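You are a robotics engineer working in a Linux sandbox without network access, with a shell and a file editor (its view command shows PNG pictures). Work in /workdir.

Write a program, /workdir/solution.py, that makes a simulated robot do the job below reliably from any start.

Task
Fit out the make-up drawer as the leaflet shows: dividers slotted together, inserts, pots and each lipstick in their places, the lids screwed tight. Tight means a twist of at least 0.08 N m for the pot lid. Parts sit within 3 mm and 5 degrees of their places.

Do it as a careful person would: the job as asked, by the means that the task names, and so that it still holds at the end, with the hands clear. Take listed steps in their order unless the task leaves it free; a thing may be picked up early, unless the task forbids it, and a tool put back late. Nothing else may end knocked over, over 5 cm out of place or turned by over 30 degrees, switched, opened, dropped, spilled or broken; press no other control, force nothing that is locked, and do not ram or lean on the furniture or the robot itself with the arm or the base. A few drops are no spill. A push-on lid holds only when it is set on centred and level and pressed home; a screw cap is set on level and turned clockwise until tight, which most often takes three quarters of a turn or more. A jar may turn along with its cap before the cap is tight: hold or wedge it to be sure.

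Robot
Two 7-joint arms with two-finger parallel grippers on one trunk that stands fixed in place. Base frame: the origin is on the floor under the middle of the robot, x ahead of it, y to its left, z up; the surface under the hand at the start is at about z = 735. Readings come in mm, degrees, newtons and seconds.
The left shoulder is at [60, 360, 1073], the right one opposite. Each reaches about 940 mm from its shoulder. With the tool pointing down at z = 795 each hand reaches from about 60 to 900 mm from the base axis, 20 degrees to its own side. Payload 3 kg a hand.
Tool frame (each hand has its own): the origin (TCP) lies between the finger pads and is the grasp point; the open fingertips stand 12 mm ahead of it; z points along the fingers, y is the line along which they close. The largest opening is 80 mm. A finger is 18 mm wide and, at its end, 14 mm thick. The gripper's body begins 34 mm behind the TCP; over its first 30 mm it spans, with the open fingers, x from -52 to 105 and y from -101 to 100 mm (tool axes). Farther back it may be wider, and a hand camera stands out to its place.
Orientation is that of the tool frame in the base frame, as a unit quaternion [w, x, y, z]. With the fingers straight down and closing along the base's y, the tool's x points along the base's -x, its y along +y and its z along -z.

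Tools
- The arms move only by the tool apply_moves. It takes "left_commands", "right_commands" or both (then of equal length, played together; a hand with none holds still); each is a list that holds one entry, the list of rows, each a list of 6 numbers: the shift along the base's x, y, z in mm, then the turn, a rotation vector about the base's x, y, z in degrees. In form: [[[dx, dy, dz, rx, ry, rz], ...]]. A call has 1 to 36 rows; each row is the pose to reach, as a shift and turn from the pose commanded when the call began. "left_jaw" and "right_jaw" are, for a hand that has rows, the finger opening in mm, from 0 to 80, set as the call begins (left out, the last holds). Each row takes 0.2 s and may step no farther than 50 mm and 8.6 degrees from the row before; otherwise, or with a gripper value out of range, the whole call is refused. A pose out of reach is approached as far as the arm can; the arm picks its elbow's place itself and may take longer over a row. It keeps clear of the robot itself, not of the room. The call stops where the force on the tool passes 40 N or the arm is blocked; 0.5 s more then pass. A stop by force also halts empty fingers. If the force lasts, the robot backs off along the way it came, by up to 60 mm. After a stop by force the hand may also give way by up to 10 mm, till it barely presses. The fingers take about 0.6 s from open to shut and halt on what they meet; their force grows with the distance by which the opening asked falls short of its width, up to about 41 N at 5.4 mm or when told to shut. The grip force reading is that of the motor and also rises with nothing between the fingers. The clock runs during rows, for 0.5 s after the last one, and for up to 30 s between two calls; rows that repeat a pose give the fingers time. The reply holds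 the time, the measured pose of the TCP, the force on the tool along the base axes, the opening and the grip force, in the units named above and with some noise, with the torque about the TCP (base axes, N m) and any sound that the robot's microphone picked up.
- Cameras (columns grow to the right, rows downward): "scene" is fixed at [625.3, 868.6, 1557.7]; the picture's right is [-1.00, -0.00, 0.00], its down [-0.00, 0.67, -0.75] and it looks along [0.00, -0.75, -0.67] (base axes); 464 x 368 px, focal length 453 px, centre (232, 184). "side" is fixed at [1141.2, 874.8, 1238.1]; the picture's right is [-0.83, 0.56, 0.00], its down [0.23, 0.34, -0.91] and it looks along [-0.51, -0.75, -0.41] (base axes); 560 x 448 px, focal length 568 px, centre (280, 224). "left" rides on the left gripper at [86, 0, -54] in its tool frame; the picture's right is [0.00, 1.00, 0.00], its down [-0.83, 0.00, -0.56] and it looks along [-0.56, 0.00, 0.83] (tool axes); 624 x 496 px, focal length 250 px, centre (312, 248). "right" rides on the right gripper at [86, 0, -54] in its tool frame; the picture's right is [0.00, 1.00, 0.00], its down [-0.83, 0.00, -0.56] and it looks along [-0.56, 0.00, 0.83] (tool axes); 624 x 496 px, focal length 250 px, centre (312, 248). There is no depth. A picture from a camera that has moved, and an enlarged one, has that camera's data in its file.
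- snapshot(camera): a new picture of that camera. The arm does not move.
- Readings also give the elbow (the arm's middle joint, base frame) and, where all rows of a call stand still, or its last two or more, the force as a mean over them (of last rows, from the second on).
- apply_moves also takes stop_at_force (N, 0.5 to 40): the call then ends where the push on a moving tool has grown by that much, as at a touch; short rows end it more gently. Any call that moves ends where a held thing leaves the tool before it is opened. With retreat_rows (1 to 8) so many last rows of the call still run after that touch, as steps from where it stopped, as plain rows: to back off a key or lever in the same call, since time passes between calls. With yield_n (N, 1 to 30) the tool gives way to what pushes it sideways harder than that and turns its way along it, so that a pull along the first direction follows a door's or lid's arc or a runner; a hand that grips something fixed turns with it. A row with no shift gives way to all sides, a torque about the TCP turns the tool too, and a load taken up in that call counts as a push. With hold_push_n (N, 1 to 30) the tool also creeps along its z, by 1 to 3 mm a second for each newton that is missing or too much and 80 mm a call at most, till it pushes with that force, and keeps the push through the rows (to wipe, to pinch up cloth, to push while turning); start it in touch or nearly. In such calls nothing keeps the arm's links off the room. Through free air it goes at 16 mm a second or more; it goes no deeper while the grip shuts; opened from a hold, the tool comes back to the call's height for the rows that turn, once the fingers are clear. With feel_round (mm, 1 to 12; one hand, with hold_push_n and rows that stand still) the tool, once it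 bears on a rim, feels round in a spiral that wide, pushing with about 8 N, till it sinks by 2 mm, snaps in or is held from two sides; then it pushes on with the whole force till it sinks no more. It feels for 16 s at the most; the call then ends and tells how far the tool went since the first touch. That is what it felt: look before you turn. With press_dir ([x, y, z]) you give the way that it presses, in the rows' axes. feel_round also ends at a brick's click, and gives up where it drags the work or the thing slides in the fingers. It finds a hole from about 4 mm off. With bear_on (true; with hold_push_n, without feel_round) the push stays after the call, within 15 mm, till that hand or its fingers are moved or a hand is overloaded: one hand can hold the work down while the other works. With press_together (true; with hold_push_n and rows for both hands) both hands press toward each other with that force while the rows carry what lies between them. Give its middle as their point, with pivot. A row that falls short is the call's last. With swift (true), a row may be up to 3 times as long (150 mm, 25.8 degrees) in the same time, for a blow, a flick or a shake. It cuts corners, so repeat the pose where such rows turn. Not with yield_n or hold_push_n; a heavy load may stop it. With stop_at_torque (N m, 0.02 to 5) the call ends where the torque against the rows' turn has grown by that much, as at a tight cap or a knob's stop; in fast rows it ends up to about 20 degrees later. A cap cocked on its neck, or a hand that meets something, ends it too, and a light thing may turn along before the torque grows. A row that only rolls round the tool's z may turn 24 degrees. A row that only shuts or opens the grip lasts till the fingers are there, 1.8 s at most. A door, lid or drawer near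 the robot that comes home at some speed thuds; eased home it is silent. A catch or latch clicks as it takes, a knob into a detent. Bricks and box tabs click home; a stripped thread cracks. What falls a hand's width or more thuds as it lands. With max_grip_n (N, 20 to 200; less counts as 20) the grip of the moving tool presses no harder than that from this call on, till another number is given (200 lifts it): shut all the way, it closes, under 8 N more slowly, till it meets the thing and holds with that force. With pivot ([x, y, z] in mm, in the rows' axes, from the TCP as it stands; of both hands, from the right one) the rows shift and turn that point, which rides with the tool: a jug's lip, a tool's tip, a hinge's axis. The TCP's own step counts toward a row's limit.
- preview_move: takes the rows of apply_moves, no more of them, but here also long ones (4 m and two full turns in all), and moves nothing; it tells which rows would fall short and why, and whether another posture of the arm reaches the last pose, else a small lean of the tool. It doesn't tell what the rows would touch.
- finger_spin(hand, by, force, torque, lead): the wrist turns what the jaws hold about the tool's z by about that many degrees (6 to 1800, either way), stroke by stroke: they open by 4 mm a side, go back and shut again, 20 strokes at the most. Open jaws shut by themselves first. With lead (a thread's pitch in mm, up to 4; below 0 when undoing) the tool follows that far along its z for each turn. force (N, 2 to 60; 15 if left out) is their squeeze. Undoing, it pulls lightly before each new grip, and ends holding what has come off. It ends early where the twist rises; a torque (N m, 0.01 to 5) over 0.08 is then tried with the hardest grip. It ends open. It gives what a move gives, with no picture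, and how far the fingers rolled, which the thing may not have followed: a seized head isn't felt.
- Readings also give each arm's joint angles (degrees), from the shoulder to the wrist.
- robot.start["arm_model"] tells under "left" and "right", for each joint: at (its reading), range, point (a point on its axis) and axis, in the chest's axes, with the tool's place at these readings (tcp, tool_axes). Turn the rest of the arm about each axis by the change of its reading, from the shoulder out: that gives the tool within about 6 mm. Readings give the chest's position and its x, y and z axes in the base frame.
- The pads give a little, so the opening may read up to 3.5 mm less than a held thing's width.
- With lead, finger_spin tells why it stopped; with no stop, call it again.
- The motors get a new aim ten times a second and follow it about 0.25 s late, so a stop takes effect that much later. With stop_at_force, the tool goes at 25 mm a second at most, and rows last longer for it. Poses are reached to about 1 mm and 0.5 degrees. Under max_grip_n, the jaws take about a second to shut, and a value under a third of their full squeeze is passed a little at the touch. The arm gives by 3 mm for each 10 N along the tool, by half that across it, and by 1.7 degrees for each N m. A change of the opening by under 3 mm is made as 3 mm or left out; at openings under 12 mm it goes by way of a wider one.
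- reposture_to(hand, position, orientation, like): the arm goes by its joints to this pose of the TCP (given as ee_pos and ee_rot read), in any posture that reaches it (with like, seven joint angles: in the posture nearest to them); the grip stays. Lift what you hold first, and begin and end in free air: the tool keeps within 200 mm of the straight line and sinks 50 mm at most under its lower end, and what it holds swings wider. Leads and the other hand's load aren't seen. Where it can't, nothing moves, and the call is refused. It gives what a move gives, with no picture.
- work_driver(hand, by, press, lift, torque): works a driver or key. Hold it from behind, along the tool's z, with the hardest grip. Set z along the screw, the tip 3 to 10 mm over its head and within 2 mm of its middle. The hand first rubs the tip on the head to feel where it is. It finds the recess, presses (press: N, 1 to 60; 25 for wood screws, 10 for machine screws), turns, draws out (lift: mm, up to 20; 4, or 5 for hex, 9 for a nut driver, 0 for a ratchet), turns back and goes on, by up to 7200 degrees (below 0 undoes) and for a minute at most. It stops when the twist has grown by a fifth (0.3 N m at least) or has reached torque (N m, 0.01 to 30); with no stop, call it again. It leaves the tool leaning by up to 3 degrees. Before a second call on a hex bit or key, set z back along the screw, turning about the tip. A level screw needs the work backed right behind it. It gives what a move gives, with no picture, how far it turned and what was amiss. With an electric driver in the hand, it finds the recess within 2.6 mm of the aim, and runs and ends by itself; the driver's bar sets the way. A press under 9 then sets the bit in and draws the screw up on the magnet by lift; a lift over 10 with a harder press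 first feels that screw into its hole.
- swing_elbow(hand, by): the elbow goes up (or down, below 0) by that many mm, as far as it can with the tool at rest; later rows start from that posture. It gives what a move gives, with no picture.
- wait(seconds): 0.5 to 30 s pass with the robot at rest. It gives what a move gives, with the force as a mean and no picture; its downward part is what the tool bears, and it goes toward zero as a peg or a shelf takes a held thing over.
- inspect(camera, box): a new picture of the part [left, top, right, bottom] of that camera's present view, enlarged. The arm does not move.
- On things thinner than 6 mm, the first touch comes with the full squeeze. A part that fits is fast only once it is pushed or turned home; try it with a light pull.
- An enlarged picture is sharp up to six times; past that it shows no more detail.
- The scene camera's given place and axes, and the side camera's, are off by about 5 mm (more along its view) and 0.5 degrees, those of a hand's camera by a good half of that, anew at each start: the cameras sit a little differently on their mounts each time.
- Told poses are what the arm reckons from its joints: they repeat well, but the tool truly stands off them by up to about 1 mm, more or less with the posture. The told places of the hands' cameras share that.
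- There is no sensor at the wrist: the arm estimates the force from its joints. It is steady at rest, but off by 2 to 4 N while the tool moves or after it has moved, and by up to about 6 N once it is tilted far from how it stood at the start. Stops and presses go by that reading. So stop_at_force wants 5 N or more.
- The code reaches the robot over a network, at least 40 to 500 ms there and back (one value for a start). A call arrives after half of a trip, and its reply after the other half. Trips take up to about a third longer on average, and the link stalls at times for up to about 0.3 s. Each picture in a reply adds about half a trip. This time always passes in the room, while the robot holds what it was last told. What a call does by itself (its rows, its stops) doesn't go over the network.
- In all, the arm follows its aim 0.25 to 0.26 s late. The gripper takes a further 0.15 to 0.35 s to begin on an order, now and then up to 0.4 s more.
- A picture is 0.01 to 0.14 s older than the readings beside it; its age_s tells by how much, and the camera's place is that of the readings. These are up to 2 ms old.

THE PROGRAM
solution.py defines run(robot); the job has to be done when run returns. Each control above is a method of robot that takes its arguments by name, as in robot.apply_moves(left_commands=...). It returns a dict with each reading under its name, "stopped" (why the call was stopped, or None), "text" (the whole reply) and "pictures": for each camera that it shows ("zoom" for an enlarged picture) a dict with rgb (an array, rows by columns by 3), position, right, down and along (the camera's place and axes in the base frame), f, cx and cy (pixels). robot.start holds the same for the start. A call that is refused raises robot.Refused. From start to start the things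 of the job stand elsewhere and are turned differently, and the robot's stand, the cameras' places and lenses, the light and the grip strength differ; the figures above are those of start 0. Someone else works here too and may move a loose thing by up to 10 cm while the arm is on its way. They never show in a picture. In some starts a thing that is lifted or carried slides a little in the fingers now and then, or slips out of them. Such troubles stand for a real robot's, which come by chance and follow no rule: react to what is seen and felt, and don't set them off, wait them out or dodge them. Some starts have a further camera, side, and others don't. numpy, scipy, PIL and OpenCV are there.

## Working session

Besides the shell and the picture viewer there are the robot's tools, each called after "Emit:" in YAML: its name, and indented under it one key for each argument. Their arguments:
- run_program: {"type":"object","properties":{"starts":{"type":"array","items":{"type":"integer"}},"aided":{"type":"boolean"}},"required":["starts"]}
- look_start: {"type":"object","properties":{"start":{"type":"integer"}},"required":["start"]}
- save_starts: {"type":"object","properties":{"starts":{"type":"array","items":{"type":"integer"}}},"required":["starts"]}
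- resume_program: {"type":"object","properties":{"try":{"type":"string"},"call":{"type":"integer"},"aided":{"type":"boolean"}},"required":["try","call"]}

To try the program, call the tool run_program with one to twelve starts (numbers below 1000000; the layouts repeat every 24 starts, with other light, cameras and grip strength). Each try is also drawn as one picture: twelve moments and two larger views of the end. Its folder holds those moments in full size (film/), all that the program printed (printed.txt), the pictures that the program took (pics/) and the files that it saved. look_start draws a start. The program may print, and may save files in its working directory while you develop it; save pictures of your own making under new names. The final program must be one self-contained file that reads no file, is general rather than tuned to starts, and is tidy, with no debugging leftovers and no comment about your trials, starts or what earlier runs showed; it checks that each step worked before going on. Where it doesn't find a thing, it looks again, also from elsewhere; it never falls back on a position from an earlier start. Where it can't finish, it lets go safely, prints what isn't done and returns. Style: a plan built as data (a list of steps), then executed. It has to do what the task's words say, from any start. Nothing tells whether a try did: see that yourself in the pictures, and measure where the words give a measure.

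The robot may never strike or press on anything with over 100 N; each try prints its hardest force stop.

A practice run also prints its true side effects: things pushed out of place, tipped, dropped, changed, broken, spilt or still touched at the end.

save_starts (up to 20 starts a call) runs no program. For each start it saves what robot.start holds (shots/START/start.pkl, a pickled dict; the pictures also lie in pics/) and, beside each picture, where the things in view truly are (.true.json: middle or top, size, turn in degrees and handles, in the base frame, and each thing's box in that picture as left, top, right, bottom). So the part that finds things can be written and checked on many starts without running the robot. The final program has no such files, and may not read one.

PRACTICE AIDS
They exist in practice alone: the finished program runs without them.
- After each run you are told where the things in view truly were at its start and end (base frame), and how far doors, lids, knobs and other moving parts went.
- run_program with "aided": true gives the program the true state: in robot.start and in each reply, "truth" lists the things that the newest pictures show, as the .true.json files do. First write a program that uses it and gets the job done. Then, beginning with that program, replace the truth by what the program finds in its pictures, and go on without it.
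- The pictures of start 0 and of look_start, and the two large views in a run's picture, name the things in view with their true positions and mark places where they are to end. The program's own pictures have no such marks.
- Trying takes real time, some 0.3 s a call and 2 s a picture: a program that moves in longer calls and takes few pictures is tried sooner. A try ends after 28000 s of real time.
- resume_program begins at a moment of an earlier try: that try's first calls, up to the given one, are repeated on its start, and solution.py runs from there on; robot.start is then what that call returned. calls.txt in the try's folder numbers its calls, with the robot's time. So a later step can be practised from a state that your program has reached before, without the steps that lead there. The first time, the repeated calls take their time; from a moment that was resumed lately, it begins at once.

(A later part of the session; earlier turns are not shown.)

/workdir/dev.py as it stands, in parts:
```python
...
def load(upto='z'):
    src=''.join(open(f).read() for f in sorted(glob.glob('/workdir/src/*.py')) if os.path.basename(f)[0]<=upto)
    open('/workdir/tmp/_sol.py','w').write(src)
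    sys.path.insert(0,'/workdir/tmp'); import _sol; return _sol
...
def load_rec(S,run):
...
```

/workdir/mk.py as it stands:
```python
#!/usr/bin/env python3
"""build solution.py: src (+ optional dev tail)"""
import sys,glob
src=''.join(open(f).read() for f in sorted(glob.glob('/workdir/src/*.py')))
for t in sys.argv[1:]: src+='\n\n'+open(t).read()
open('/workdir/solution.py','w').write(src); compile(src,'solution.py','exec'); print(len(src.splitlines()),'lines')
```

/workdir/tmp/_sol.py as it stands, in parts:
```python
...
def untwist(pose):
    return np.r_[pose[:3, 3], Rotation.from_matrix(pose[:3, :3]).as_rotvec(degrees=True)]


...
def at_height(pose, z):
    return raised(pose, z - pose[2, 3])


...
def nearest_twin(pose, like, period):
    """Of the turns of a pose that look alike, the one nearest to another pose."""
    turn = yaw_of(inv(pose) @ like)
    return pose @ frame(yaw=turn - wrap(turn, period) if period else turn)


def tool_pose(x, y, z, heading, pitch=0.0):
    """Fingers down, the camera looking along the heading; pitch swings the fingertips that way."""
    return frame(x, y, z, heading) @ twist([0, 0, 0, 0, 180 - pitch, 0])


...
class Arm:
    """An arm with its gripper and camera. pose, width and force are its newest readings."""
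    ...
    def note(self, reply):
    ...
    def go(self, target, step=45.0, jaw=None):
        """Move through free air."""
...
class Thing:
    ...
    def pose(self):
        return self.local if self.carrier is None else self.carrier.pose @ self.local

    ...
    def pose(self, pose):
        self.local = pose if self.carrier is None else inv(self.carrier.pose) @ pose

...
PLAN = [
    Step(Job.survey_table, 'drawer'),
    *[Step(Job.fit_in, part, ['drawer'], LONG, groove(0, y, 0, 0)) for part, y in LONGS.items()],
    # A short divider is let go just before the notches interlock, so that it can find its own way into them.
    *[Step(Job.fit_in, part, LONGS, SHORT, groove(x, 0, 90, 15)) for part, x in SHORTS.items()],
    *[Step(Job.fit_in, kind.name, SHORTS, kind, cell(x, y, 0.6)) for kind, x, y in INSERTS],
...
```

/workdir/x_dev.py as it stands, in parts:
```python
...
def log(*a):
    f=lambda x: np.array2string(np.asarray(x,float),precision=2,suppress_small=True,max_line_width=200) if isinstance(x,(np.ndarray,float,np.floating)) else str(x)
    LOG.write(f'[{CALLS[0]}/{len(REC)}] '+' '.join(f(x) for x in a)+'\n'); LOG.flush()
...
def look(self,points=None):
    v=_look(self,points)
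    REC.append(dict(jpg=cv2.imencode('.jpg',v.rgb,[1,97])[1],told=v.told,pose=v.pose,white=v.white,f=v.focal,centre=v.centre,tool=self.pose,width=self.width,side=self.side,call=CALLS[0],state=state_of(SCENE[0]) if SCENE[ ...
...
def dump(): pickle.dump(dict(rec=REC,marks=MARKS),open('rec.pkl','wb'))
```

```bash
cd /workdir; f(){ echo "=== $1"; awk -v s="$2" '/#### STEP/{on=($4==s)} on' runs/$1/log.txt | grep -vE "watch|host |relook|== mark" | sed 's/; the commanded.*//' | cut -c1-170 | head -${3:-40}; }; f 046_start31 2 44; f 047_start33 4 34;  f 047_start21 4 24
```

```text
=== 046_start31
[113/36] #### STEP 2 front long divider fit_in 1097
[114/36] way long divider left cost 4.27 at [-45.    0.   23.3] pitch 0 stretch [678, 642] 13. 13 6.
[120/39] grip long divider [ 0.    0.71 -0.18  0.08 -0.13  0.22]
[126/41] load  [-0.06  0.07  0.03  0.3  -0.05  0.13] 0.92 0.61 354 3.5
[130/43] load  [-0.02  0.36  0.34  0.32  0.09  0.38] 0.9 0.61 354 3.5
[130/43] miss [0.83 0.37 0.83]
[133/45] load  [-0.04  0.11  0.05  0.3  -0.02  0.15] 0.81 0.6 354 3.5
[133/45] miss [0.81 1.05 0.97]
[136/47] load  [-0.03  0.23 -0.04  0.31 -0.05  0.26] 0.87 0.59 354 3.5
[136/47] miss [0.41 0.47 0.36]
[138/48] load SLID [-0.03  0.03 -0.02  0.15 -0.03  0.12] 0.88 0.57 [-1.21  0.16  5.67  0.09 -6.73  0.27] 0.9 0.64 132 3.5
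[138/48] RETRY
[141/50] load  [-0.08 -0.1   0.05  0.25  0.03 -0.13] 0.89 0.65 268 3.5
[143/52] load  [-0.07 -0.11  0.08  0.25  0.04 -0.17] 0.85 0.65 268 3.5
[143/52] miss [ 1.82  0.83 29.12]
[146/54] load  [ 0.17 -0.14 -0.05  0.25 -0.   -0.18] 0.94 0.63 268 3.5
[146/54] miss [0.48 0.5  0.83]
[148/55] load  [ 0.09 -0.12  0.02  0.12  0.01 -0.11] 0.92 0.66 132 3.5
[149/55] down 4.8 [-0.86 -0.3  10.8  -0.56 -0.32  0.12] [-0.3 -2.2  2.9]
[149/55] RETRY
[152/57] load SLID [ 0.41 -0.11  0.62  0.16  0.12 -0.19] 0.92 0.61 [ 0.45 -0.14 -2.89  0.29 -3.22 -0.16] 0.97 0.63 264 3.5
[154/59] load  [ 0.02  0.03 -0.05  0.2   0.01  0.02] 0.98 0.63 264 3.5
[154/59] miss [1.71 0.27 8.97]
[157/61] load  [ 0.01 -0.01 -0.05  0.18  0.01  0.02] 0.96 0.64 264 3.5
[157/61] miss [0.27 0.61 0.47]
[160/63] load  [ 0.01 -0.01 -0.07  0.19  0.   -0.  ] 0.97 0.64 264 3.5
[160/63] miss [0.3  0.63 1.09]
[163/65] load  [ 0.02  0.01 -0.05  0.22  0.   -0.07] 0.99 0.63 264 3.5
[163/65] miss [0.5  0.52 0.95]
[165/66] load  [ 0.01  0.02 -0.    0.12  0.   -0.05] 0.98 0.65 129 3.5
[166/66] down 2.6 [-0.51  0.25  8.6  -0.26 -0.29  0.22] [-0.6 -0.5  3.8]
[166/66] RETRY
[169/68] load SLID [-1.2   0.   -0.25  0.17 -0.05 -0.03] 0.93 0.64 [-0.03 -0.   -1.43  0.2   0.35 -0.03] 1. 0.65 272 3.5
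[171/70] load  [ 0.01 -0.01 -0.11  0.12 -0.01  0.03] 1. 0.66 274 3.5
[171/70] miss [0.59 0.54 2.36]
[174/72] load  [ 0.01 -0.01 -0.    0.11  0.01  0.04] 1. 0.66 274 3.5
[174/72] miss [0.6  0.56 2.35]
[177/74] load  [ 0.11 -0.01  0.06  0.05  0.03  0.13] 1. 0.66 272 3.5
[177/74] miss [0.19 0.65 1.85]
[180/76] load  [ 0.   -0.01 -0.08  0.1  -0.    0.06] 0.98 0.66 274 3.5
[180/76] miss [0.17 1.28 0.16]
[183/78] load  [-0.    0.01 -0.08  0.12 -0.    0.07] 0.99 0.66 274 3.5
[183/78] miss [0.5  0.83 0.34]
[186/80] load  [-0.01  0.   -0.08  0.07  0.    0.16] 1. 0.68 274 3.5
=== 047_start33
[185/66] #### STEP 4 middle short divider fit_in cpu 41 MB 336 250
[186/66] way short divider left cost 3.85 at [-12.46   0.    24.31] pitch 7 stretch [696, 586] 13. 13 15.
[192/69] grip short divider [-0.39  0.64 -0.27 -0.02  0.02 -0.03]
[199/71] load  [-0.07  0.33 -0.02  0.01  0.01  0.  ] 0.98 0.72 200 3.5
[203/73] load SLID [-0.07  0.31 -0.01 -0.   -0.02  0.  ] 0.96 0.73 [-0.98  0.31 -1.83 -0.02  2.12  0.01] 0.95 0.77 171 3.5
[203/73] miss [1.84 0.16 5.48]
[206/75] load  [ 0.22 -0.04  0.09 -0.01 -0.15  0.  ] 0.96 0.72 189 3.5
[206/75] miss [0.78 0.23 0.86]
[209/77] load  [-0.    0.02  0.11 -0.04 -0.08  0.01] 0.89 0.69 189 3.5
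[209/77] miss [0.71 0.3  0.79]
[212/79] load  [ 0.15 -0.    0.09 -0.01 -0.16  0.01] 0.93 0.72 190 3.5
[212/79] miss [0.03 0.31 0.66]
[214/80] load  [ 0.43  0.01  0.03 -0.01 -0.04 -0.12] 0.94 0.75 80 3.5
[215/80] down 2.51 [ 0.84  0.88 17.51 -0.12 -0.58 -0.1 ] [-2.6  0.2  7. ]
[217/80]   short left [ 0.13  0.32 -0.01] [-0.4 -0.8 -3. ]
[221/80]   short left [-0.04 -0.11 -0.11] [0.77 0.24 4.06]
[222/80]   short left [-0.24 -0.27 -0.07] [ 0.67 -0.06  3.86]
[223/80]   short left [-0.3  -0.12  0.5 ] [ 0.57 -0.56  3.76]
[223/80] TROUBLE middle short divider the left arm fell short
[224/80] #### STEP 4 middle short divider fit_in cpu 43 MB 336 283
[227/80]   short left [-0.19 -0.17 -0.  ] [ 0.57 -0.46  4.26]
[228/80]   short left [-0.43 -0.44 -0.  ] [ 0.47 -0.76  3.96]
[229/80]   short left [-0.02 -0.36 -0.  ] [ 0.87 -0.26  3.86]
[229/80] TROUBLE middle short divider the left arm fell short
[230/80] #### STEP 4 middle short divider fit_in cpu 43 MB 336 288
[233/80]   short left [-0.47 -0.55  0.  ] [ 1.17 -0.06  4.36]
[234/80]   short left [ 0.02 -0.26  0.  ] [ 0.57 -0.86  3.96]
[235/80]   short left [-0.19 -0.17 -0.11] [ 1.07 -0.16  3.66]
[235/80] TROUBLE middle short divider the left arm fell short
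[236/80] #### STEP 4 middle short divider fit_in cpu 43 MB 336 292
[239/80]   short left [ 0.06 -0.15  0.36] [ 0.37 -0.96  4.36]
[240/80]   short left [-0.19 -0.17 -0.  ] [ 0.67 -0.16  3.86]
[241/80]   short left [-0.13 -0.32 -0.  ] [ 0.77 -0.06  3.66]
[241/80] TROUBLE middle short divider the left arm fell short
=== 047_start21
[205/74] #### STEP 4 middle short divider fit_in cpu 45 MB 336 285
[206/74] way short divider left cost 3.06 at [-12.46   0.    24.31] pitch 7 stretch [680, 588] 13. 13 15.
[212/77] grip short divider [ 0.83  0.12 -0.05 -0.28 -0.22 -0.31]
[219/79] load SLID [-1.67 -0.25 -0.02 -0.01 -0.01 -0.03] 0.9 0.62 [-1.31 -0.18 -7.38  0.01  8.24  0.05] 0.94 0.68 114 3.3
[223/81] load  [-1.15  0.15 -0.03  0.06 -0.11  0.07] 0.84 0.6 128 3.3
[223/81] miss [0.2  0.96 0.25]
[226/83] load  [-0.81  0.4  -0.04  0.01 -0.16  0.39] 0.88 0.59 138 3.3
[226/83] miss [0.31 0.73 0.36]
[229/85] load  [-0.76  0.26 -0.04 -0.02 -0.13  0.28] 0.73 0.59 132 3.3
[229/85] miss [0.33 0.38 0.29]
[231/86] load  [ 0.02  0.08  0.   -0.   -0.01  0.06] 0.96 0.67 50 3.3
[232/86] down 0.95 [ 0.35 -0.27 15.95  0.01 -0.29 -0.28] [ 0.  -0.1  2.3]
[237/86]   short left [0.  0.  0.3] [ 0.7  -0.67  4.64]
[238/86]   short left [-0.09 -0.21 -0.17] [ 0.9  -0.47  4.34]
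[239/86]   short left [-0.28 -0.38 -0.17] [ 1.   -0.27  4.14]
[239/86] TROUBLE middle short divider the left arm fell short
[240/86] #### STEP 4 middle short divider fit_in cpu 46 MB 336 317
[243/86]   short left [-0.26 -0.64  0.11] [1.3  0.33 4.34]
[244/86]   short left [-0.15 -0.06  0.11] [ 0.4  -0.47  4.24]
[245/86]   short left [-0.34 -0.23  0.11] [1.   0.43 4.24]
[245/86] TROUBLE middle short divider the left arm fell short
[246/86] #### STEP 4 middle short divider fit_in cpu 47 MB 336 321
[249/86]   short left [-0.34 -0.23 -0.15] [ 0.8  -0.17  4.34]
[250/86]   short left [-0.19 -0.17 -0.15] [ 0.7  -0.57  4.24]
```

```bash
cd /workdir; cat > t41.py <<'E'
"""line-up residuals per iteration"""
from dev import *; S=load(); import re
from numpy.linalg import inv
for run,step in [a.split(':') for a in sys.argv[1:]]:
    d,view,scene=load_rec(S,run); on=False; last=None
    for l in open(f'runs/{run}/log.txt'):
        if '#### STEP' in l: on=l.split()[3]==step
        m=re.match(r'\[(\d+)/(\d+)\] (miss|RETRY|down)',l)
        if on and m:
            if m[3]!='miss': print('   ',m[3]); last=None; continue
            n=int(m[2]); sc=scene(n); t=[t for t in sc.things if isinstance(t.carrier,S.Arm)]
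            if not t: continue
            t=t[0]; tool=d['rec'][n-1]['tool']; p=tool@t.local; P=S.PLAN[int(step)].place
            host=sc.parts[P.host].pose
            goal=S.nearest_twin(host@S.at_height(P.pose,P.mouth+2.5),p,t.kind.period)
            want=goal@inv(t.local); e=S.untwist(inv(want)@tool)
            print(run,m[1],'tool err',e,'moved',S.untwist(inv(last)@tool) if last is not None else '',l.split('miss')[1].strip()); last=tool
E
python3 t41.py 047_start22:1 047_start23:2 046_start31:2 | cut -c1-190; head -c 1500 runs/047_start22/calls.txt
```

```text
047_start22 107 tool err [ 1.01 -0.65 -0.37 -0.09  0.29  0.24] moved  [1.18 1.31 0.68]
047_start22 110 tool err [-0.15  0.47 -0.38  0.02 -0.14 -0.28] moved [-1.01  1.    0.24  0.07 -0.42 -0.52] [0.17 1.28 0.83]
047_start22 113 tool err [ 0.33 -0.38  0.51  0.07 -0.14  0.21] moved [ 0.27 -0.78  0.8   0.07  0.02  0.48] [0.21 1.06 0.76]
047_start22 116 tool err [-0.28  0.42 -0.36 -0.17  0.32 -0.23] moved [-0.54  1.   -0.97 -0.24  0.48 -0.46] [0.11 1.26 0.86]
047_start22 119 tool err [ 0.11 -0.21  0.63  0.07 -0.11  0.19] moved [ 0.56 -0.7   1.09  0.23 -0.47  0.46] [0.03 0.85 0.81]
047_start22 122 tool err [-0.03 -0.19 -0.45  0.08 -0.13  0.2 ] moved [-0.09 -0.09 -1.29  0.02  0.01  0.01] [0.03 0.85 0.83]
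    RETRY
047_start22 130 tool err [ 0.15  0.76 -4.41  0.47 -4.2  -0.24] moved  [ 1.48  1.26 17.1 ]
047_start22 133 tool err [ 0.47  0.27 -0.56 -0.34 -0.3   0.09] moved [ 0.33 -0.47  3.49 -0.77  3.99  0.38] [0.39 0.51 1.44]
    RETRY
047_start22 140 tool err [ 0.06  0.09 -2.47 -0.28 -2.91 -0.06] moved  [ 1.23  0.36 11.28]
047_start22 143 tool err [-0.01  0.02  0.18 -0.04 -0.19 -0.16] moved [ 0.54 -0.2   2.34  0.22  2.81 -0.1 ] [0.09 0.51 0.47]
    RETRY
047_start22 150 tool err [-0.29 -0.27 -2.27 -0.17 -3.2  -0.19] moved  [ 1.88  0.45 11.97]
047_start22 153 tool err [-0.33  0.02  0.52  0.06 -0.25  0.18] moved [0.49 0.34 2.84 0.23 3.01 0.43] [0.41 0.55 0.92]
    down
047_start23 132 tool err [ 0.17 -0.25 -0.54  0.21 -0.45  0.04] moved  [0.02 0.46 1.92]
047_start23 135 tool err [ 0.14 -0.37 -0.64 -0.31  0.11  0.06] moved [-0.26 -0.21 -0.49 -0.51  0.53  0.01] [0.19 0.41 0.81]
    RETRY
047_start23 142 tool err [ 0.02 -0.71 -2.24  0.16  4.59  0.05] moved  [ 2.72  0.85 11.69]
047_start23 145 tool err [-1.02  0.61 -0.31  0.59  0.2  -0.1 ] moved [-0.64  0.74  2.37  0.09 -4.53 -0.35] [0.91 0.51 0.73]
047_start23 148 tool err [ 0.73 -0.96  0.19 -0.13 -0.35 -0.15] moved [ 1.15 -0.95  0.16 -0.49 -0.46  0.05] [0.57 1.14 0.82]
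047_start23 151 tool err [ 0.16  0.57  0.32 -0.2   0.14 -0.19] moved [-0.66  1.78  0.21 -0.03  0.52  0.02] [0.2  1.3  0.75]
047_start23 154 tool err [-0.11 -0.07 -0.42 -0.19  0.18  0.27] moved [-0.26 -0.73 -0.56  0.05  0.01  0.5 ] [0.01 0.73 0.7 ]
047_start23 157 tool err [ 0.    0.05  0.71  0.34 -0.34  0.23] moved [ 0.02  0.1   1.    0.49 -0.51 -0.04] [0.22 0.87 1.22]
    down
046_start31 130 tool err [-0.84 -0.37 -0.78 -0.27  0.03 -0.07] moved  [0.83 0.37 0.83]
046_start31 133 tool err [-0.74 -0.5  -0.53  0.24 -0.14  0.15] moved [ 0.07  0.1  -0.1   0.5  -0.06 -0.  ] [0.81 1.05 0.97]
046_start31 136 tool err [ 0.45  0.3   0.21 -0.19 -0.1   0.06] moved [ 1.4   0.78  0.71 -0.43  0.07  0.01] [0.41 0.47 0.36]
    RETRY
046_start31 143 tool err [ 1.93  0.38 -8.15 -0.37 -6.83  0.17] moved  [ 1.82  0.83 29.12]
046_start31 146 tool err [ 0.56 -0.32 -0.69  0.27  0.04  0.07] moved [-0.38 -0.58  7.73  0.67  6.84 -0.12] [0.48 0.5  0.83]
    down
    RETRY
046_start31 154 tool err [-0.48 -0.16 -0.59 -0.25 -2.79 -0.13] moved  [1.71 0.27 8.97]
046_start31 157 tool err [-0.28 -0.04 -0.27  0.15  0.17  0.2 ] moved [-0.11  0.22  0.71  0.41  2.98  0.32] [0.27 0.61 0.47]
046_start31 160 tool err [ 0.42 -0.07  0.02  0.07 -0.34  0.19] moved [ 0.96  0.05  0.12 -0.1  -0.49 -0.04] [0.3  0.63 1.09]
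046_start31 163 tool err [-0.61  0.05  0.11 -0.14  0.24 -0.17] moved [-1.25  0.24  0.16 -0.17  0.58 -0.41] [0.5  0.52 0.95]
    down
    RETRY
046_start31 171 tool err [-0.89 -0.16  0.3  -0.48  0.62 -0.26] moved  [0.59 0.54 2.36]
046_start31 174 tool err [-0.89 -0.16  0.25 -0.48  0.64 -0.26] moved [-0.02 -0.    0.1  -0.    0.    0.  ] [0.6  0.56 2.35]
046_start31 177 tool err [ 0.44 -0.02 -0.5   0.3  -0.42  0.23] moved [ 1.58  0.25 -0.83  0.71 -1.12  0.61] [0.19 0.65 1.85]
046_start31 180 tool err [-0.17  0.93  0.08 -0.17 -0.02  0.17] moved [-0.7   1.    0.47 -0.42  0.44 -0.13] [0.17 1.28 0.16]
046_start31 183 tool err [ 0.42 -0.44  0.4  -0.08 -0.01 -0.32] moved [ 0.42 -1.35  0.31  0.1   0.01 -0.47] [0.5  0.83 0.34]
046_start31 186 tool err [-0.64 -0.22  0.21  0.38 -0.07  0.11] moved [-1.    0.02 -0.17  0.42 -0.06  0.51] [0.62 0.5  0.43]
    down
    RETRY
046_start31 202 tool err [-352.61  132.39  -19.    -10.3     0.51   75.81] moved  [0.83 0.91 2.24]
046_start31 205 tool err [-351.87  134.15  -18.69  -10.72    0.74   75.99] moved [ 0.74 -0.11  0.39 -0.18  0.43  0.38] [0.08 0.66 0.51]
046_start31 208 tool err [-350.48  133.56  -18.02  -11.21    0.35   75.79] moved [-0.1  -1.5   0.44 -0.57  0.01 -0.24] [0.04 0.5  0.32]
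    down
046_start31 231 tool err [-1.1  -1.2  -0.13  0.12  0.09  0.12] moved  [1.06 1.6  0.27]
046_start31 234 tool err [-0.12 -0.09 -0.33 -0.07 -0.54 -0.3 ] moved [ 1.1   1.29  0.05 -0.09 -0.49 -0.49] [0.35 0.86 1.96]
046_start31 237 tool err [ 0.92  0.92 -0.6   0.09  0.04  0.13] moved [0.22 1.01 0.06 0.13 0.51 0.51] [0.94 1.09 0.65]
046_start31 240 tool err [-0.36  0.16  0.83  0.08 -0.   -0.06] moved [-0.33 -1.04  0.71 -0.02 -0.   -0.  ] [0.37 0.29 0.84]
    down
1 0.1 s snapshot
2 0.3 s snapshot
3 2.2 s apply_moves
4 4.4 s apply_moves
5 4.5 s preview_move
6 7.0 s apply_moves
7 7.0 s snapshot
8 7.2 s preview_move
9 9.2 s apply_moves
10 9.3 s snapshot
11 9.5 s preview_move
12 11.3 s apply_moves
13 11.4 s snapshot
14 11.6 s preview_move
15 14.2 s apply_moves
16 14.3 s snapshot
17 14.5 s preview_move
18 18.7 s apply_moves
19 18.8 s snapshot
20 22.7 s apply_moves
21 23.9 s apply_moves
22 24.0 s preview_move
23 27.8 s apply_moves
24 27.9 s snapshot
25 28.0 s preview_move
26 29.9 s apply_moves
27 29.9 s snapshot
28 30.1 s preview_move
29 31.7 s apply_moves
30 31.8 s snapshot
31 32.0 s preview_move
32 34.0 s apply_moves
33 34.1 s snapshot
34 34.3 s preview_move
35 36.3 s apply_moves
36 36.4 s snapshot
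37 36.6 s preview_move
38 39.3 s apply_moves
39 39.4 s snapshot
40 39.6 s preview_move
41 43.8 s apply_moves
42 43.9 s snapshot
43 47.0 s preview_move
44 50.2 s apply_moves
45 53.4 s apply_moves
46 53.5 s snapshot
47 53.7 s preview_move
48 56.5 s apply_moves
49 56.6 s snapshot
50 56.8 s preview_move
51 59.6 s apply_moves
52 59.7 s snapshot
53 59.8 s preview_move
54 62.0 s apply_moves
55 62.1 s snapshot
56 62.3 s preview_move
57 64.5 s apply_moves
58 64.6 s snapshot
59 70.2 s apply_moves
60 70.3 s preview_move
61 74.1 s apply_moves
62 77.8 s apply_moves
63 78.0 s snapshot
64 78.1 s preview_move
65 81.1 s apply_moves
66 82.3 s apply_moves
67 82.4 s snapshot
68 82.6 s preview_move
69 85.4 s apply_moves
70 86.6 s apply_moves
71 86.7 s snapshot
72 8
```

```bash
cd /workdir; cat > t42.py <<'E'
from dev import *; S=load(); import re
from numpy.linalg import inv
for run,step in [a.split(':') for a in sys.argv[1:]]:
    d,view,scene=load_rec(S,run); on=False; last=None
    for l in open(f'runs/{run}/log.txt'):
        if '#### STEP' in l: on=l.split()[3]==step
        m=re.match(r'\[(\d+)/(\d+)\] (miss|RETRY|down)',l)
        if on and m:
            if m[3]!='miss': last=None; continue
            n=int(m[2]); sc=scene(n); t=[t for t in sc.things if isinstance(t.carrier,S.Arm)]
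            if not t: continue
            t=t[0]; tool=d['rec'][n-1]['tool']; P=S.PLAN[int(step)].place
            goal=S.nearest_twin(sc.parts[P.host].pose@S.at_height(P.pose,P.mouth+2.5),tool@t.local,t.kind.period); want=goal@inv(t.local)
            delta=lambda a,b:np.r_[a[:3,3]-b[:3,3],S.untwist(a@inv(b))[3:]]
            if last is not None: print('asked',delta(lw,last),'moved',delta(tool,last),'at',tool[:3,3])
            last,lw=tool,want
E
python3 t42.py 047_start22:1 047_start23:2 046_start31:2 | cut -c1-190
```

```text
asked [-0.28 -1.2  -0.24 -0.12  0.29  0.23] moved [-0.02 -1.43 -0.12 -0.2   0.4   0.51] at [741.26 127.11 814.18]
asked [-0.26  0.41 -0.4   0.07 -0.14 -0.27] moved [-0.44  0.67 -0.83  0.02 -0.01 -0.49] at [740.82 127.78 813.35]
asked [ 0.08 -0.46  0.55  0.07 -0.13  0.22] moved [ 0.41 -1.    1.03  0.21 -0.47  0.49] at [741.23 126.78 814.38]
asked [-0.13  0.46 -0.39 -0.12  0.32 -0.25] moved [-0.19  0.79 -1.15 -0.21  0.46 -0.48] at [741.04 127.57 813.24]
asked [ 0.13 -0.17  0.64  0.04 -0.11  0.2 ] moved [-0.01  0.12  1.29  0.02  0.01 -0.01] at [741.02 127.69 814.53]
asked [-0.8   0.27 -4.4   2.64 -3.3  -0.21] moved [-0.42  0.28 -3.5   2.27 -3.38 -0.31] at [739.92 125.79 812.77]
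asked [-0.1   0.02 -2.48  2.26 -1.86 -0.06] moved [ 0.17  0.43 -2.37  2.14 -1.82  0.11] at [739.33 125.62 812.86]
asked [ 0.5   0.1  -2.25  2.39 -2.14 -0.17] moved [ 0.61  0.1  -2.84  2.3  -1.97 -0.42] at [739.45 125.54 813.27]
asked [ 0.07 -0.3  -0.54  0.2  -0.46  0.04] moved [-0.32 -0.05  0.5   0.05 -0.73 -0.  ] at [695.9  174.76 815.21]
asked [ 0.38 -0.66 -2.22 -3.51  2.96  0.04] moved [ 0.1  -0.99 -2.36 -3.3   3.11  0.33] at [696.3  174.67 814.24]
asked [ 0.21  1.14 -0.41 -0.54 -0.31 -0.05] moved [ 0.04  1.48 -0.27 -0.67 -0.06 -0.01] at [696.34 176.15 813.97]
asked [ 0.23 -1.17  0.27  0.34 -0.15 -0.16] moved [ 0.88 -1.69 -0.13  0.37 -0.37 -0.02] at [697.22 174.46 813.84]
asked [-0.51  0.29  0.33  0.02  0.23 -0.21] moved [-0.68  0.34  0.58  0.02 -0.01 -0.5 ] at [696.53 174.8  814.42]
asked [ 0.1   0.   -0.43  0.01  0.28  0.25] moved [ 0.03 -0.13 -1.   -0.04  0.71 -0.01] at [696.56 174.67 813.42]
asked [ 0.85  0.35 -0.78  0.16  0.21 -0.07] moved [ 0.12 -0.02  0.1   0.3   0.4   0.  ] at [713.61  55.93 814.57]
asked [ 0.87  0.19 -0.53 -0.06 -0.27  0.15] moved [ 1.53  0.48 -0.71 -0.25 -0.36 -0.01] at [715.14  56.41 813.86]
asked [-0.98 -0.34 -8.32  5.17 -4.48  0.15] moved [-0.68  0.17 -7.73  5.38 -4.28  0.09] at [714.42  56.37 808.89]
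asked [ 0.51  0.31 -0.5   2.19 -1.74 -0.13] moved [ 0.14 -0.16 -0.72  2.46 -1.74 -0.29] at [714.32  55.72 811.39]
asked [ 0.25  0.21 -0.22 -0.25 -0.02  0.17] moved [ 0.71  0.66  0.05 -0.43  0.27  0.03] at [715.03  56.37 811.44]
asked [-0.24 -0.35 -0.06  0.18 -0.31  0.17] moved [-0.67 -1.03 -0.38  0.26 -0.57  0.37] at [714.36  55.34 811.06]
asked [ 0.7   0.48  0.45 -0.09  0.81 -0.16] moved [-0.   0.  -0.1 -0.  -0.  -0. ] at [713.92  55.4  812.08]
asked [ 0.7   0.49  0.4  -0.1   0.82 -0.17] moved [ 1.15  0.83  1.11 -0.25  1.36 -0.46] at [715.07  56.23 813.18]
asked [-0.23 -0.25 -0.56  0.07 -0.53  0.17] moved [ 0.28 -1.13 -0.6   0.01 -0.62  0.05] at [715.35  55.1  812.59]
asked [-0.56  0.76  0.13  0.11  0.09  0.19] moved [-0.65  1.28 -0.22  0.02  0.    0.48] at [714.7   56.38 812.37]
asked [-0.02 -0.66  0.32  0.1   0.09 -0.3 ] moved [-0.68 -0.74 -0.    0.3   0.4  -0.43] at [714.01  55.63 812.36]
asked [-149.08 -344.78   33.62    0.54    0.68   76.5 ] moved [-0.73  0.3  -0.28  0.33  0.3  -0.41] at [801.54 337.07 777.41]
asked [-148.22 -345.01   34.01    0.49    0.25   76.74] moved [-0.75 -1.31 -0.43  0.52 -0.3   0.16] at [800.79 335.75 776.98]
asked [ 1.62 -0.04 -0.15 -0.14 -0.03  0.12] moved [ 1.69 -0.1  -0.07 -0.41  0.27  0.49] at [715.57  56.89 813.68]
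asked [ 0.15  0.02 -0.34  0.43 -0.32 -0.31] moved [ 0.88 -0.54 -0.07  0.45 -0.26 -0.51] at [716.45  56.35 813.61]
asked [-1.3  -0.02 -0.58 -0.09 -0.03  0.13] moved [-0.99  0.49 -0.7  -0.01 -0.01  0.  ] at [715.46  56.84 812.91]
```

```bash
cd /workdir; grep -l -i dither *.py; for f in $(grep -l -i dither *.py); do echo "--- $f"; cut -c1-220 $f | head -50; done; ls runs | head -30 | tr '\n' ' '
```

```text
003_start12 004_start12 005_start12 006_start0 006_start1 006_start10 006_start11 006_start2 006_start3 006_start4 006_start5 006_start6 006_start7 006_start8 006_start9 007_start12 008_start12 009_start12 010_start12 011_start0 012_start0 013_start0 013_start12 013_start2 014_start0 014_start1 014_start10 014_start12 014_start13 014_start2 
```

```bash
cd /workdir; cat > x_q.py <<'E'
def run(robot):
    arm=Arm(robot,'left'); arm.go(tool_pose(650,150,1000,35,0)); rng=np.random.default_rng(1); out=[]
    def send(rows,**k):
        before=arm.pose.copy(); r=robot.apply_moves(left_commands=[[list(map(float,x)) for x in rows]],**k); arm.note(r)
        arm.look(); return np.r_[arm.pose[:3,3]-before[:3,3],untwist(arm.pose@inv(before))[3:]]
    arm.look()
    for mode in ('one','onef','big','back','backf','z3'):
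        for i in range(12):
            d=rng.uniform(-1,1,6)*[1.2,1.2,1.2,.6,.6,.6]
            away=np.array([3,3,3,1.7,1.7,1.7])*np.array([1,.2,1,.2,1.2,1])*1.4
            if mode=='big': d=(d+away)*(1 if i%2 else -1)
            rows={'one':[d],'onef':[d],'big':[d],'back':[d+away,d],'backf':[d+away,d+away,d],'z3':[d+[0,0,5,0,0,0],d]}[mode]
            m=send(rows,**({'stop_at_force':7} if mode=='onef' else {}))
            out.append((mode,d,m,arm.pose.copy()))
    pickle.dump(out,open('q.pkl','wb'))
E
python3 mk.py x_dev.py x_q.py
```

```text
2257 lines
```

Emit:
run_program:
  starts: [0]

```text
start 0: the program ran to its end; ended at 80 s after 147 calls; force stops 0; side effects: none; picture: runs/048_start0/film.png
truly, at the start (base frame, mm): make-up drawer middle [658.0, 58.0, 769.0], turned -132.0 degrees; long divider middle [947.0, 310.0, 759.0], turned -47.0 degrees; long divider middle [922.0, 286.0, 759.0], turned -47.0 degrees; short divider middle [896.0, 263.0, 759.0], turned -47.0 degrees; short divider middle [870.0, 239.0, 759.0], turned -47.0 degrees; short divider middle [844.0, 215.0, 759.0], turned -47.0 degrees; lipstick stand middle [587.0, -165.0, 755.0], turned -116.0 degrees; ring pad middle [653.0, -245.0, 755.0], turned 143.0 degrees; pin caddy middle [482.0, -65.0, 754.0], turned 116.0 degrees; red lipstick middle [410.0, -90.0, 760.0], turned 60.0 degrees; orange lipstick middle [551.0, 196.0, 760.0], turned 70.0 degrees; black lipstick middle [346.0, -8.0, 760.0], turned -85.0 degrees; blue lipstick middle [489.0, 146.0, 760.0], turned -112.0 degrees; square pot middle [302.0, -64.0, 753.0], turned 133.0 degrees; square pot middle [442.0, -151.0, 753.0], turned -148.0 degrees; square pot middle [496.0, -216.0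, 753.0], turned 152.0 degrees
truly, at the end (base frame, mm): make-up drawer middle [658.0, 58.0, 769.0], turned -132.0 degrees; long divider middle [947.0, 310.0, 759.0], turned -47.0 degrees; long divider middle [922.0, 286.0, 759.0], turned -47.0 degrees; short divider middle [896.0, 263.0, 759.0], turned -47.0 degrees; short divider middle [870.0, 239.0, 759.0], turned -47.0 degrees; short divider middle [844.0, 215.0, 759.0], turned -47.0 degrees; lipstick stand middle [587.0, -165.0, 755.0], turned -116.0 degrees; ring pad middle [653.0, -245.0, 755.0], turned 143.0 degrees; pin caddy middle [482.0, -65.0, 754.0], turned 116.0 degrees; red lipstick middle [410.0, -90.0, 760.0], turned 60.0 degrees; orange lipstick middle [551.0, 196.0, 760.0], turned 70.0 degrees; black lipstick middle [346.0, -8.0, 760.0], turned -85.0 degrees; blue lipstick middle [489.0, 146.0, 760.0], turned -112.0 degrees; square pot middle [302.0, -64.0, 753.0], turned 133.0 degrees; square pot middle [442.0, -151.0, 753.0], turned -148.0 degrees; square pot middle [496.0, -216.0, 753.0], turned 152.0 degrees
```

```bash
cd /workdir; cat > t43.py <<'E'
from dev import *; S=load()
O=pickle.load(open(sys.argv[1],'rb')); cum=np.zeros(6); R=O[0][3][:3,:3]; last=None
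import collections; E=collections.defaultdict(list)
for i,(mode,d,m,p) in enumerate(O):
    cum+=m-d; t=lambda v:np.r_[v[:3]@R,v[3:]@R]
    if i%12<int(sys.argv[2]): print(mode,'ask',t(d),'moved',t(m),'cum',t(cum))
    E[mode].append(t(cum))
for k,v in E.items(): print(k,'mean',np.mean(v,0),'std',np.std(v,0))
E
python3 t43.py runs/048_start0/q.pkl 7
```

```text
one ask [-0.64  0.87  0.86 -0.31 -0.49  0.09] moved [-0.39  0.79  1.2  -0.4  -0.27  0.55] cum [ 0.25 -0.07  0.34 -0.08  0.22  0.46]
one ask [-0.52 -0.63 -0.12  0.29  0.57 -0.04] moved [-0.36 -0.19 -0.3   0.43  0.27 -0.02] cum [ 0.41  0.37  0.16  0.06 -0.08  0.47]
one ask [-0.06  0.8   0.48  0.3  -0.33  0.11] moved [-0.59  0.67 -0.25  0.31 -0.43 -0.  ] cum [-0.12  0.24 -0.56  0.08 -0.19  0.36]
one ask [ 0.91 -0.06 -0.6   0.23  0.14 -0.58] moved [ 1.47 -0.3   0.11 -0.02  0.01 -0.49] cum [ 0.44 -0.    0.15 -0.17 -0.31  0.45]
one ask [-1.22 -0.19 -0.1   0.45 -0.18 -0.57] moved [-1.35  0.28  0.22  0.53 -0.19 -0.9 ] cum [ 0.31  0.46  0.48 -0.09 -0.32  0.11]
one ask [ 0.49 -0.78 -0.3  -0.35 -0.07 -0.5 ] moved [ 0.57 -1.09 -1.05 -0.24  0.38 -0.48] cum [ 0.38  0.14 -0.28  0.02  0.13  0.13]
one ask [ 0.87  0.69  0.1   0.33  0.44 -0.42] moved [ 1.21  0.77  0.19  0.3   0.26 -0.34] cum [ 0.72  0.23 -0.18 -0.01 -0.05  0.22]
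onef ask [-0.67 -0.69 -0.22  0.35  0.5  -0.5 ] moved [-0.23 -0.8   0.01  0.42  0.26 -0.52] cum [ 0.85  0.01  0.17  0.15 -0.3   0.05]
onef ask [-1.17  0.32 -0.38  0.07  0.44  0.35] moved [-1.6   0.57 -0.27 -0.28  0.42  0.51] cum [ 0.42  0.27  0.27 -0.19 -0.31  0.21]
onef ask [-0.06 -1.31 -0.79  0.42  0.11  0.22] moved [-0.35 -1.44 -1.05  0.42  0.29  0.01] cum [ 0.13  0.14  0.01 -0.19 -0.13 -0.  ]
onef ask [ 0.06 -0.9   0.24  0.65  0.1   0.09] moved [-0.04 -1.51 -0.05  0.99  0.07  0.34] cum [ 0.03 -0.48 -0.28  0.15 -0.17  0.25]
onef ask [ 0.6   0.8   0.29 -0.33 -0.    0.08] moved [ 1.37  1.12  1.14 -0.52  0.11  0.01] cum [ 0.8  -0.16  0.57 -0.05 -0.06  0.17]
onef ask [-0.91 -0.24 -0.74  0.13  0.15  0.37] moved [-1.27 -0.17 -1.58  0.03  0.01  0.5 ] cum [ 0.44 -0.1  -0.27 -0.14 -0.2   0.3 ]
onef ask [-0.63 -1.19  0.58  0.59  0.05 -0.32] moved [-0.91 -1.58  1.24  0.38  0.29 -0.49] cum [ 0.15 -0.49  0.4  -0.35  0.04  0.13]
big ask [ 4.34  1.13  3.71  2.3  -1.93  1.94] moved [ 3.92  0.93  2.79  2.21 -2.25  2.19] cum [ 0.13  0.12 -0.54 -0.05 -0.29  0.33]
big ask [-4.72 -2.51 -3.72 -2.11  1.48 -2.65] moved [-4.13 -3.05 -2.79 -2.28  1.73 -2.63] cum [ 0.72 -0.42  0.38 -0.22 -0.04  0.34]
big ask [ 3.17  1.47  3.56  2.28 -1.75  2.94] moved [ 2.96  2.33  3.16  2.39 -1.94  2.82] cum [ 0.51  0.44 -0.02 -0.11 -0.23  0.23]
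big ask [-4.45 -1.47 -4.25 -1.76  2.12 -2.89] moved [-4.63 -1.77 -4.04 -1.54  2.22 -2.82] cum [ 0.33  0.14  0.2   0.11 -0.13  0.31]
big ask [ 4.02  0.3   4.82  1.98 -2.32  2.22] moved [ 3.91  0.57  4.55  1.68 -2.41  1.92] cum [ 0.22  0.41 -0.07 -0.19 -0.22  0.  ]
big ask [-3.71 -1.52 -3.04 -2.34  2.56 -2.1 ] moved [-3.28 -1.65 -2.76 -2.55  2.67 -1.72] cum [ 0.65  0.27  0.22 -0.4  -0.1   0.39]
big ask [ 4.35  2.14  3.51  2.09 -1.33  2.13] moved [ 4.26  2.51  2.86  2.74 -1.49  1.94] cum [ 0.56  0.64 -0.44  0.24 -0.26  0.2 ]
back ask [ 1.35  0.02 -0.42  0.16 -0.38 -0.54] moved [ 1.73 -0.28 -1.52  0.49 -0.44 -0.54] cum [ 0.39 -0.22 -0.47  0.05 -0.14  0.3 ]
back ask [ 0.67  0.49  0.86 -0.06 -0.37  0.44] moved [ 1.05  1.06  1.55 -0.06 -0.31  0.46] cum [ 0.78  0.35  0.22  0.05 -0.07  0.32]
back ask [ 1.34 -0.02  0.74 -0.   -0.07 -0.55] moved [ 0.93 -0.48  0.71  0.16 -0.06 -0.91] cum [ 0.36 -0.1   0.19  0.21 -0.07 -0.05]
back ask [-1.3  -0.03 -0.41 -0.64  0.19  0.57] moved [-1.12 -0.28 -0.16 -1.06  0.09  0.58] cum [ 0.55 -0.35  0.44 -0.2  -0.17 -0.04]
back ask [ 0.95  0.24  0.98  0.07 -0.31  0.28] moved [ 1.39  0.51  0.36  0.25 -0.44  0.52] cum [ 0.99 -0.07 -0.17 -0.02 -0.31  0.2 ]
back ask [ 0.97 -0.5  -0.58 -0.22 -0.    0.56] moved [ 0.36 -0.7  -0.13 -0.22  0.19  0.63] cum [ 0.38 -0.27  0.28 -0.02 -0.12  0.27]
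back ask [-0.11  0.46  0.83  0.44 -0.4   0.5 ] moved [-0.39  0.73  0.01  0.32 -0.41  0.46] cum [ 0.1  -0.   -0.54 -0.14 -0.13  0.23]
backf ask [-0.6   0.14  0.81  0.77 -0.1  -0.56] moved [-0.53  0.29  0.91  0.65 -0.   -0.77] cum [ 0.41 -0.2   0.05 -0.19 -0.2   0.07]
backf ask [-0.9   0.68  0.37  0.05 -0.61  0.4 ] moved [-1.07  0.67  0.52  0.4  -0.59  0.61] cum [ 0.24 -0.21  0.21  0.16 -0.19  0.27]
backf ask [ 0.37  0.4  -0.14  0.05 -0.07 -0.09] moved [ 0.85  0.7   0.16 -0.13  0.11 -0.28] cum [ 0.72  0.08  0.51 -0.01 -0.01  0.08]
backf ask [-0.86 -0.72 -0.81  0.52  0.19 -0.07] moved [-1.39 -1.02 -1.9   0.56 -0.01  0.04] cum [ 0.2  -0.23 -0.58  0.03 -0.21  0.19]
backf ask [ 0.11 -0.66  0.24 -0.54 -0.16 -0.1 ] moved [ 0.54  0.06  0.72 -0.51 -0.04 -0.28] cum [ 0.63  0.5  -0.1   0.06 -0.09  0.01]
backf ask [ 1.47 -0.29  0.69  0.03  0.72  0.6 ] moved [ 1.37 -1.07  0.39  0.04  0.45  0.8 ] cum [ 0.53 -0.28 -0.41  0.08 -0.36  0.22]
backf ask [ 0.87 -0.69 -0.34  0.74 -0.12  0.5 ] moved [ 0.87 -0.46 -0.31  0.58  0.06  0.56] cum [ 0.53 -0.05 -0.38 -0.09 -0.19  0.28]
z3 ask [-0.04 -1.34 -0.79 -0.6   0.21 -0.2 ] moved [-0.08 -1.43 -0.73 -0.73  0.18 -0.01] cum [ 0.6  -0.21  0.03 -0.1  -0.2   0.19]
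z3 ask [ 0.75  0.35  0.15 -0.05 -0.21 -0.21] moved [ 0.62  0.34  0.19 -0.01 -0.01 -0.01] cum [ 0.47 -0.22  0.07 -0.06  0.    0.4 ]
z3 ask [ 0.78  0.12 -0.1   0.33 -0.32 -0.56] moved [ 0.39  0.37 -0.17  0.31 -0.44 -0.47] cum [ 0.07  0.03  0.   -0.08 -0.12  0.49]
z3 ask [-0.83  0.39  0.35 -0.65  0.01 -0.57] moved [-0.86 -0.19 -0.23 -0.67 -0.   -0.84] cum [ 0.05 -0.55 -0.57 -0.1  -0.12  0.22]
z3 ask [ 0.63  0.37  0.28  0.06 -0.33  0.48] moved [ 1.41  0.94  1.28  0.28 -0.41  0.51] cum [ 0.83  0.03  0.44  0.11 -0.21  0.25]
z3 ask [-0.14  0.31  0.28 -0.42 -0.43  0.24] moved [-0.54  0.42  0.04 -0.41 -0.29 -0.01] cum [ 0.44  0.14  0.2   0.12 -0.08  0.01]
z3 ask [-0.57 -0.5   0.54 -0.1   0.59 -0.55] moved [-0.67 -0.43  1.02 -0.28  0.41 -0.51] cum [ 0.34  0.21  0.67 -0.06 -0.26  0.04]
one mean [ 0.39  0.14  0.05 -0.04 -0.11  0.3 ] std [0.28 0.25 0.32 0.09 0.16 0.16]
onef mean [ 0.42 -0.16  0.08 -0.06 -0.15  0.23] std [0.31 0.3  0.38 0.18 0.13 0.17]
big mean [ 0.38  0.14  0.02 -0.1  -0.18  0.27] std [0.21 0.3  0.32 0.17 0.09 0.1 ]
back mean [ 0.44 -0.19 -0.01 -0.05 -0.17  0.2 ] std [0.24 0.21 0.34 0.14 0.11 0.14]
backf mean [ 0.58 -0.05 -0.05 -0.02 -0.13  0.16] std [0.21 0.26 0.3  0.09 0.11 0.1 ]
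z3 mean [ 0.46 -0.04  0.09 -0.08 -0.11  0.15] std [0.26 0.23 0.31 0.12 0.14 0.16]
```

```bash
cd /workdir; cat > x_q.py <<'E'
def run(robot):
    arm=Arm(robot,'left'); rng=np.random.default_rng(1); out=[]
    def send(rows,**k):
        before=arm.pose.copy(); r=robot.apply_moves(left_commands=[[list(map(float,x)) for x in rows]],**k); arm.note(r)
        arm.look(); return np.r_[arm.pose[:3,3]-before[:3,3],untwist(arm.pose@inv(before))[3:]]
    for pitch,heading in ((0,35),(0,-70),(14,20)):
        arm.go(tool_pose(650,150,1000,heading,pitch)); arm.look()
        for i in range(12):
            d=np.array([0,0,-3.,0,0,0]); m=send([d/2,d],stop_at_force=7); out.append((f'down{pitch}',d,m,arm.pose.copy()))
        for i in range(12):
            d=np.array([.3,0,0,0,0,0]); m=send([d],stop_at_force=7); out.append((f'x{pitch}',d,m,arm.pose.copy()))
    pickle.dump(out,open('q.pkl','wb'))
E
python3 mk.py x_dev.py x_q.py
```

```text
2254 lines
```

Emit:
run_program:
  starts: [0]

```text
start 0: the program ran to its end; ended at 86 s after 151 calls; force stops 0; side effects: none; picture: runs/049_start0/film.png
truly, at the start (base frame, mm): make-up drawer middle [658.0, 58.0, 769.0], turned -132.0 degrees; long divider middle [947.0, 310.0, 759.0], turned -47.0 degrees; long divider middle [922.0, 286.0, 759.0], turned -47.0 degrees; short divider middle [896.0, 263.0, 759.0], turned -47.0 degrees; short divider middle [870.0, 239.0, 759.0], turned -47.0 degrees; short divider middle [844.0, 215.0, 759.0], turned -47.0 degrees; lipstick stand middle [587.0, -165.0, 755.0], turned -116.0 degrees; ring pad middle [653.0, -245.0, 755.0], turned 143.0 degrees; pin caddy middle [482.0, -65.0, 754.0], turned 116.0 degrees; red lipstick middle [410.0, -90.0, 760.0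], turned 60.0 degrees; orange lipstick middle [551.0, 196.0, 760.0], turned 70.0 degrees; black lipstick middle [346.0, -8.0, 760.0], turned -85.0 degrees; blue lipstick middle [489.0, 146.0, 760.0], turned -112.0 degrees; square pot middle [302.0, -64.0, 753.0], turned 133.0 degrees; square pot middle [442.0, -151.0, 753.0], turned -148.0 degrees; square pot middle [496.0, -216.0, 753.0], turned 152.0 degrees
truly, at the end (base frame, mm): make-up drawer middle [658.0, 58.0, 769.0], turned -132.0 degrees; long divider middle [947.0, 310.0, 759.0], turned -47.0 degrees; long divider middle [922.0, 286.0, 759.0], turned -47.0 degrees; short divider middle [896.0, 263.0, 759.0], turned -47.0 degrees; short divider middle [870.0, 239.0, 759.0], turned -47.0 degrees; short divider middle [844.0, 215.0, 759.0], turned -47.0 degrees; lipstick stand middle [587.0, -165.0, 755.0], turned -116.0 degrees; ring pad middle [653.0, -245.0, 755.0], turned 143.0 degrees; pin caddy middle [482.0, -65.0, 754.0], turned 116.0 degrees; red lipstick middle [410.0, -90.0, 760.0], turned 60.0 degrees; orange lipstick middle [551.0, 196.0, 760.0], turned 70.0 degrees; black lipstick middle [346.0, -8.0, 760.0], turned -85.0 degrees; blue lipstick middle [489.0, 146.0, 760.0], turned -112.0 degrees; square pot middle [302.0, -64.0, 753.0], turned 133.0 degrees; square pot middle [442.0, -151.0, 753.0], turned -148.0 degrees; square pot middle [496.0, -216.0, 753.0], turned 152.0 degrees
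```

```bash
cd /workdir; python3 - <<'E'
import pickle,numpy as np
np.set_printoptions(precision=2,suppress=True,linewidth=200)
O=pickle.load(open('runs/049_start0/q.pkl','rb'))
for k in range(0,len(O),12):
    B=O[k:k+12]; c=np.cumsum([m-d for _,d,m,_ in B],0); print(B[0][0])
    for j in (0,1,2,5): print('  ','xyz  r'[j],c[:,j])
    print('   rx,ry ptp',np.ptp(c[:,3:5],axis=0))
E
```

```text
down0
   x [-0.05  0.28 -0.17 -0.16 -0.14 -0.13  0.06  0.16 -0.05 -0.05 -0.03  0.14]
   y [-0.55 -0.28 -0.44 -0.56 -0.45 -0.56 -0.46 -0.47 -0.56 -0.37 -0.58 -0.67]
   z [ 0.71  0.34 -0.1   0.3   0.52 -0.15  0.32  0.61 -0.29  0.41  0.82  0.09]
   r [-0.04 -0.06 -0.04 -0.04 -0.04 -0.04 -0.04 -0.04 -0.04 -0.04 -0.05 -0.03]
   rx,ry ptp [0.03 0.04]
x0
   x [-0.3  -0.69  0.   -0.29 -0.59  0.12 -0.27 -0.47  0.43  0.03 -0.27 -0.57]
   y [ 0.   -0.    0.3   0.2   0.2   0.21  0.1   0.1  -0.09 -0.09 -0.09 -0.09]
   z [ 0.21  0.11 -0.    0.01  0.01  0.23  0.24  0.24  0.35  0.25  0.25  0.25]
   r [ 0.    0.    0.    0.01  0.01 -0.01 -0.01 -0.01 -0.01 -0.01 -0.01 -0.01]
   rx,ry ptp [0.04 0.01]
down0
   x [-0.12 -0.26 -0.04  0.05 -0.17 -0.04 -0.01  0.15  0.07 -0.57 -0.67 -0.52]
   y [-0.36  0.13  0.04 -0.17  0.03 -0.16  0.05 -0.07  0.04  0.23  0.23  0.44]
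   z [ 0.38  0.18 -0.52 -0.13 -0.52 -0.03  0.28 -0.41 -0.02  0.27 -0.43 -0.22]
   r [0.07 0.04 0.05 0.05 0.05 0.05 0.06 0.05 0.06 0.05 0.05 0.07]
   rx,ry ptp [0.02 0.05]
x0
   x [-0.29  0.25  0.08 -0.22 -0.52  0.18 -0.11 -0.41  0.26 -0.13 -0.43  0.56]
   y [ 0.   -0.01 -0.01 -0.11 -0.01 -0.09 -0.1  -0.2  -0.31 -0.21 -0.32 -0.01]
   z [ 0.1   0.09  0.21  0.2   0.21  0.08  0.19  0.18  0.3   0.41  0.41 -0.  ]
   r [ 0.   -0.03 -0.02 -0.02 -0.02 -0.01 -0.01 -0.01 -0.02 -0.01 -0.02 -0.03]
   rx,ry ptp [0.02 0.03]
down14
   x [0.3  0.4  0.29 0.3  0.11 0.6  0.4  0.31 0.31 0.4  0.41 0.6 ]
   y [0.4  0.18 0.39 0.38 0.27 0.2  0.3  0.36 0.38 0.3  0.36 0.68]
   z [-0.39  0.09 -0.24  0.19 -0.72 -0.   -0.41 -0.12  0.21 -0.32 -0.   -0.32]
   r [ 0.01 -0.01 -0.01 -0.01 -0.02 -0.   -0.   -0.02 -0.01 -0.01 -0.02 -0.02]
   rx,ry ptp [0.03 0.04]
x14
   x [-0.29 -0.6  -0.52 -0.81 -0.01 -0.4  -0.7  -1.   -0.11 -0.51 -0.81 -0.01]
   y [ 0.    0.01 -0.06 -0.19 -0.4  -0.39 -0.39 -0.39 -0.14 -0.15 -0.15 -0.29]
   z [0.22 0.12 0.07 0.19 0.08 0.21 0.21 0.21 0.21 0.33 0.22 0.27]
   r [0.   0.01 0.02 0.01 0.   0.01 0.01 0.01 0.03 0.03 0.03 0.01]
   rx,ry ptp [0.03 0.03]
```

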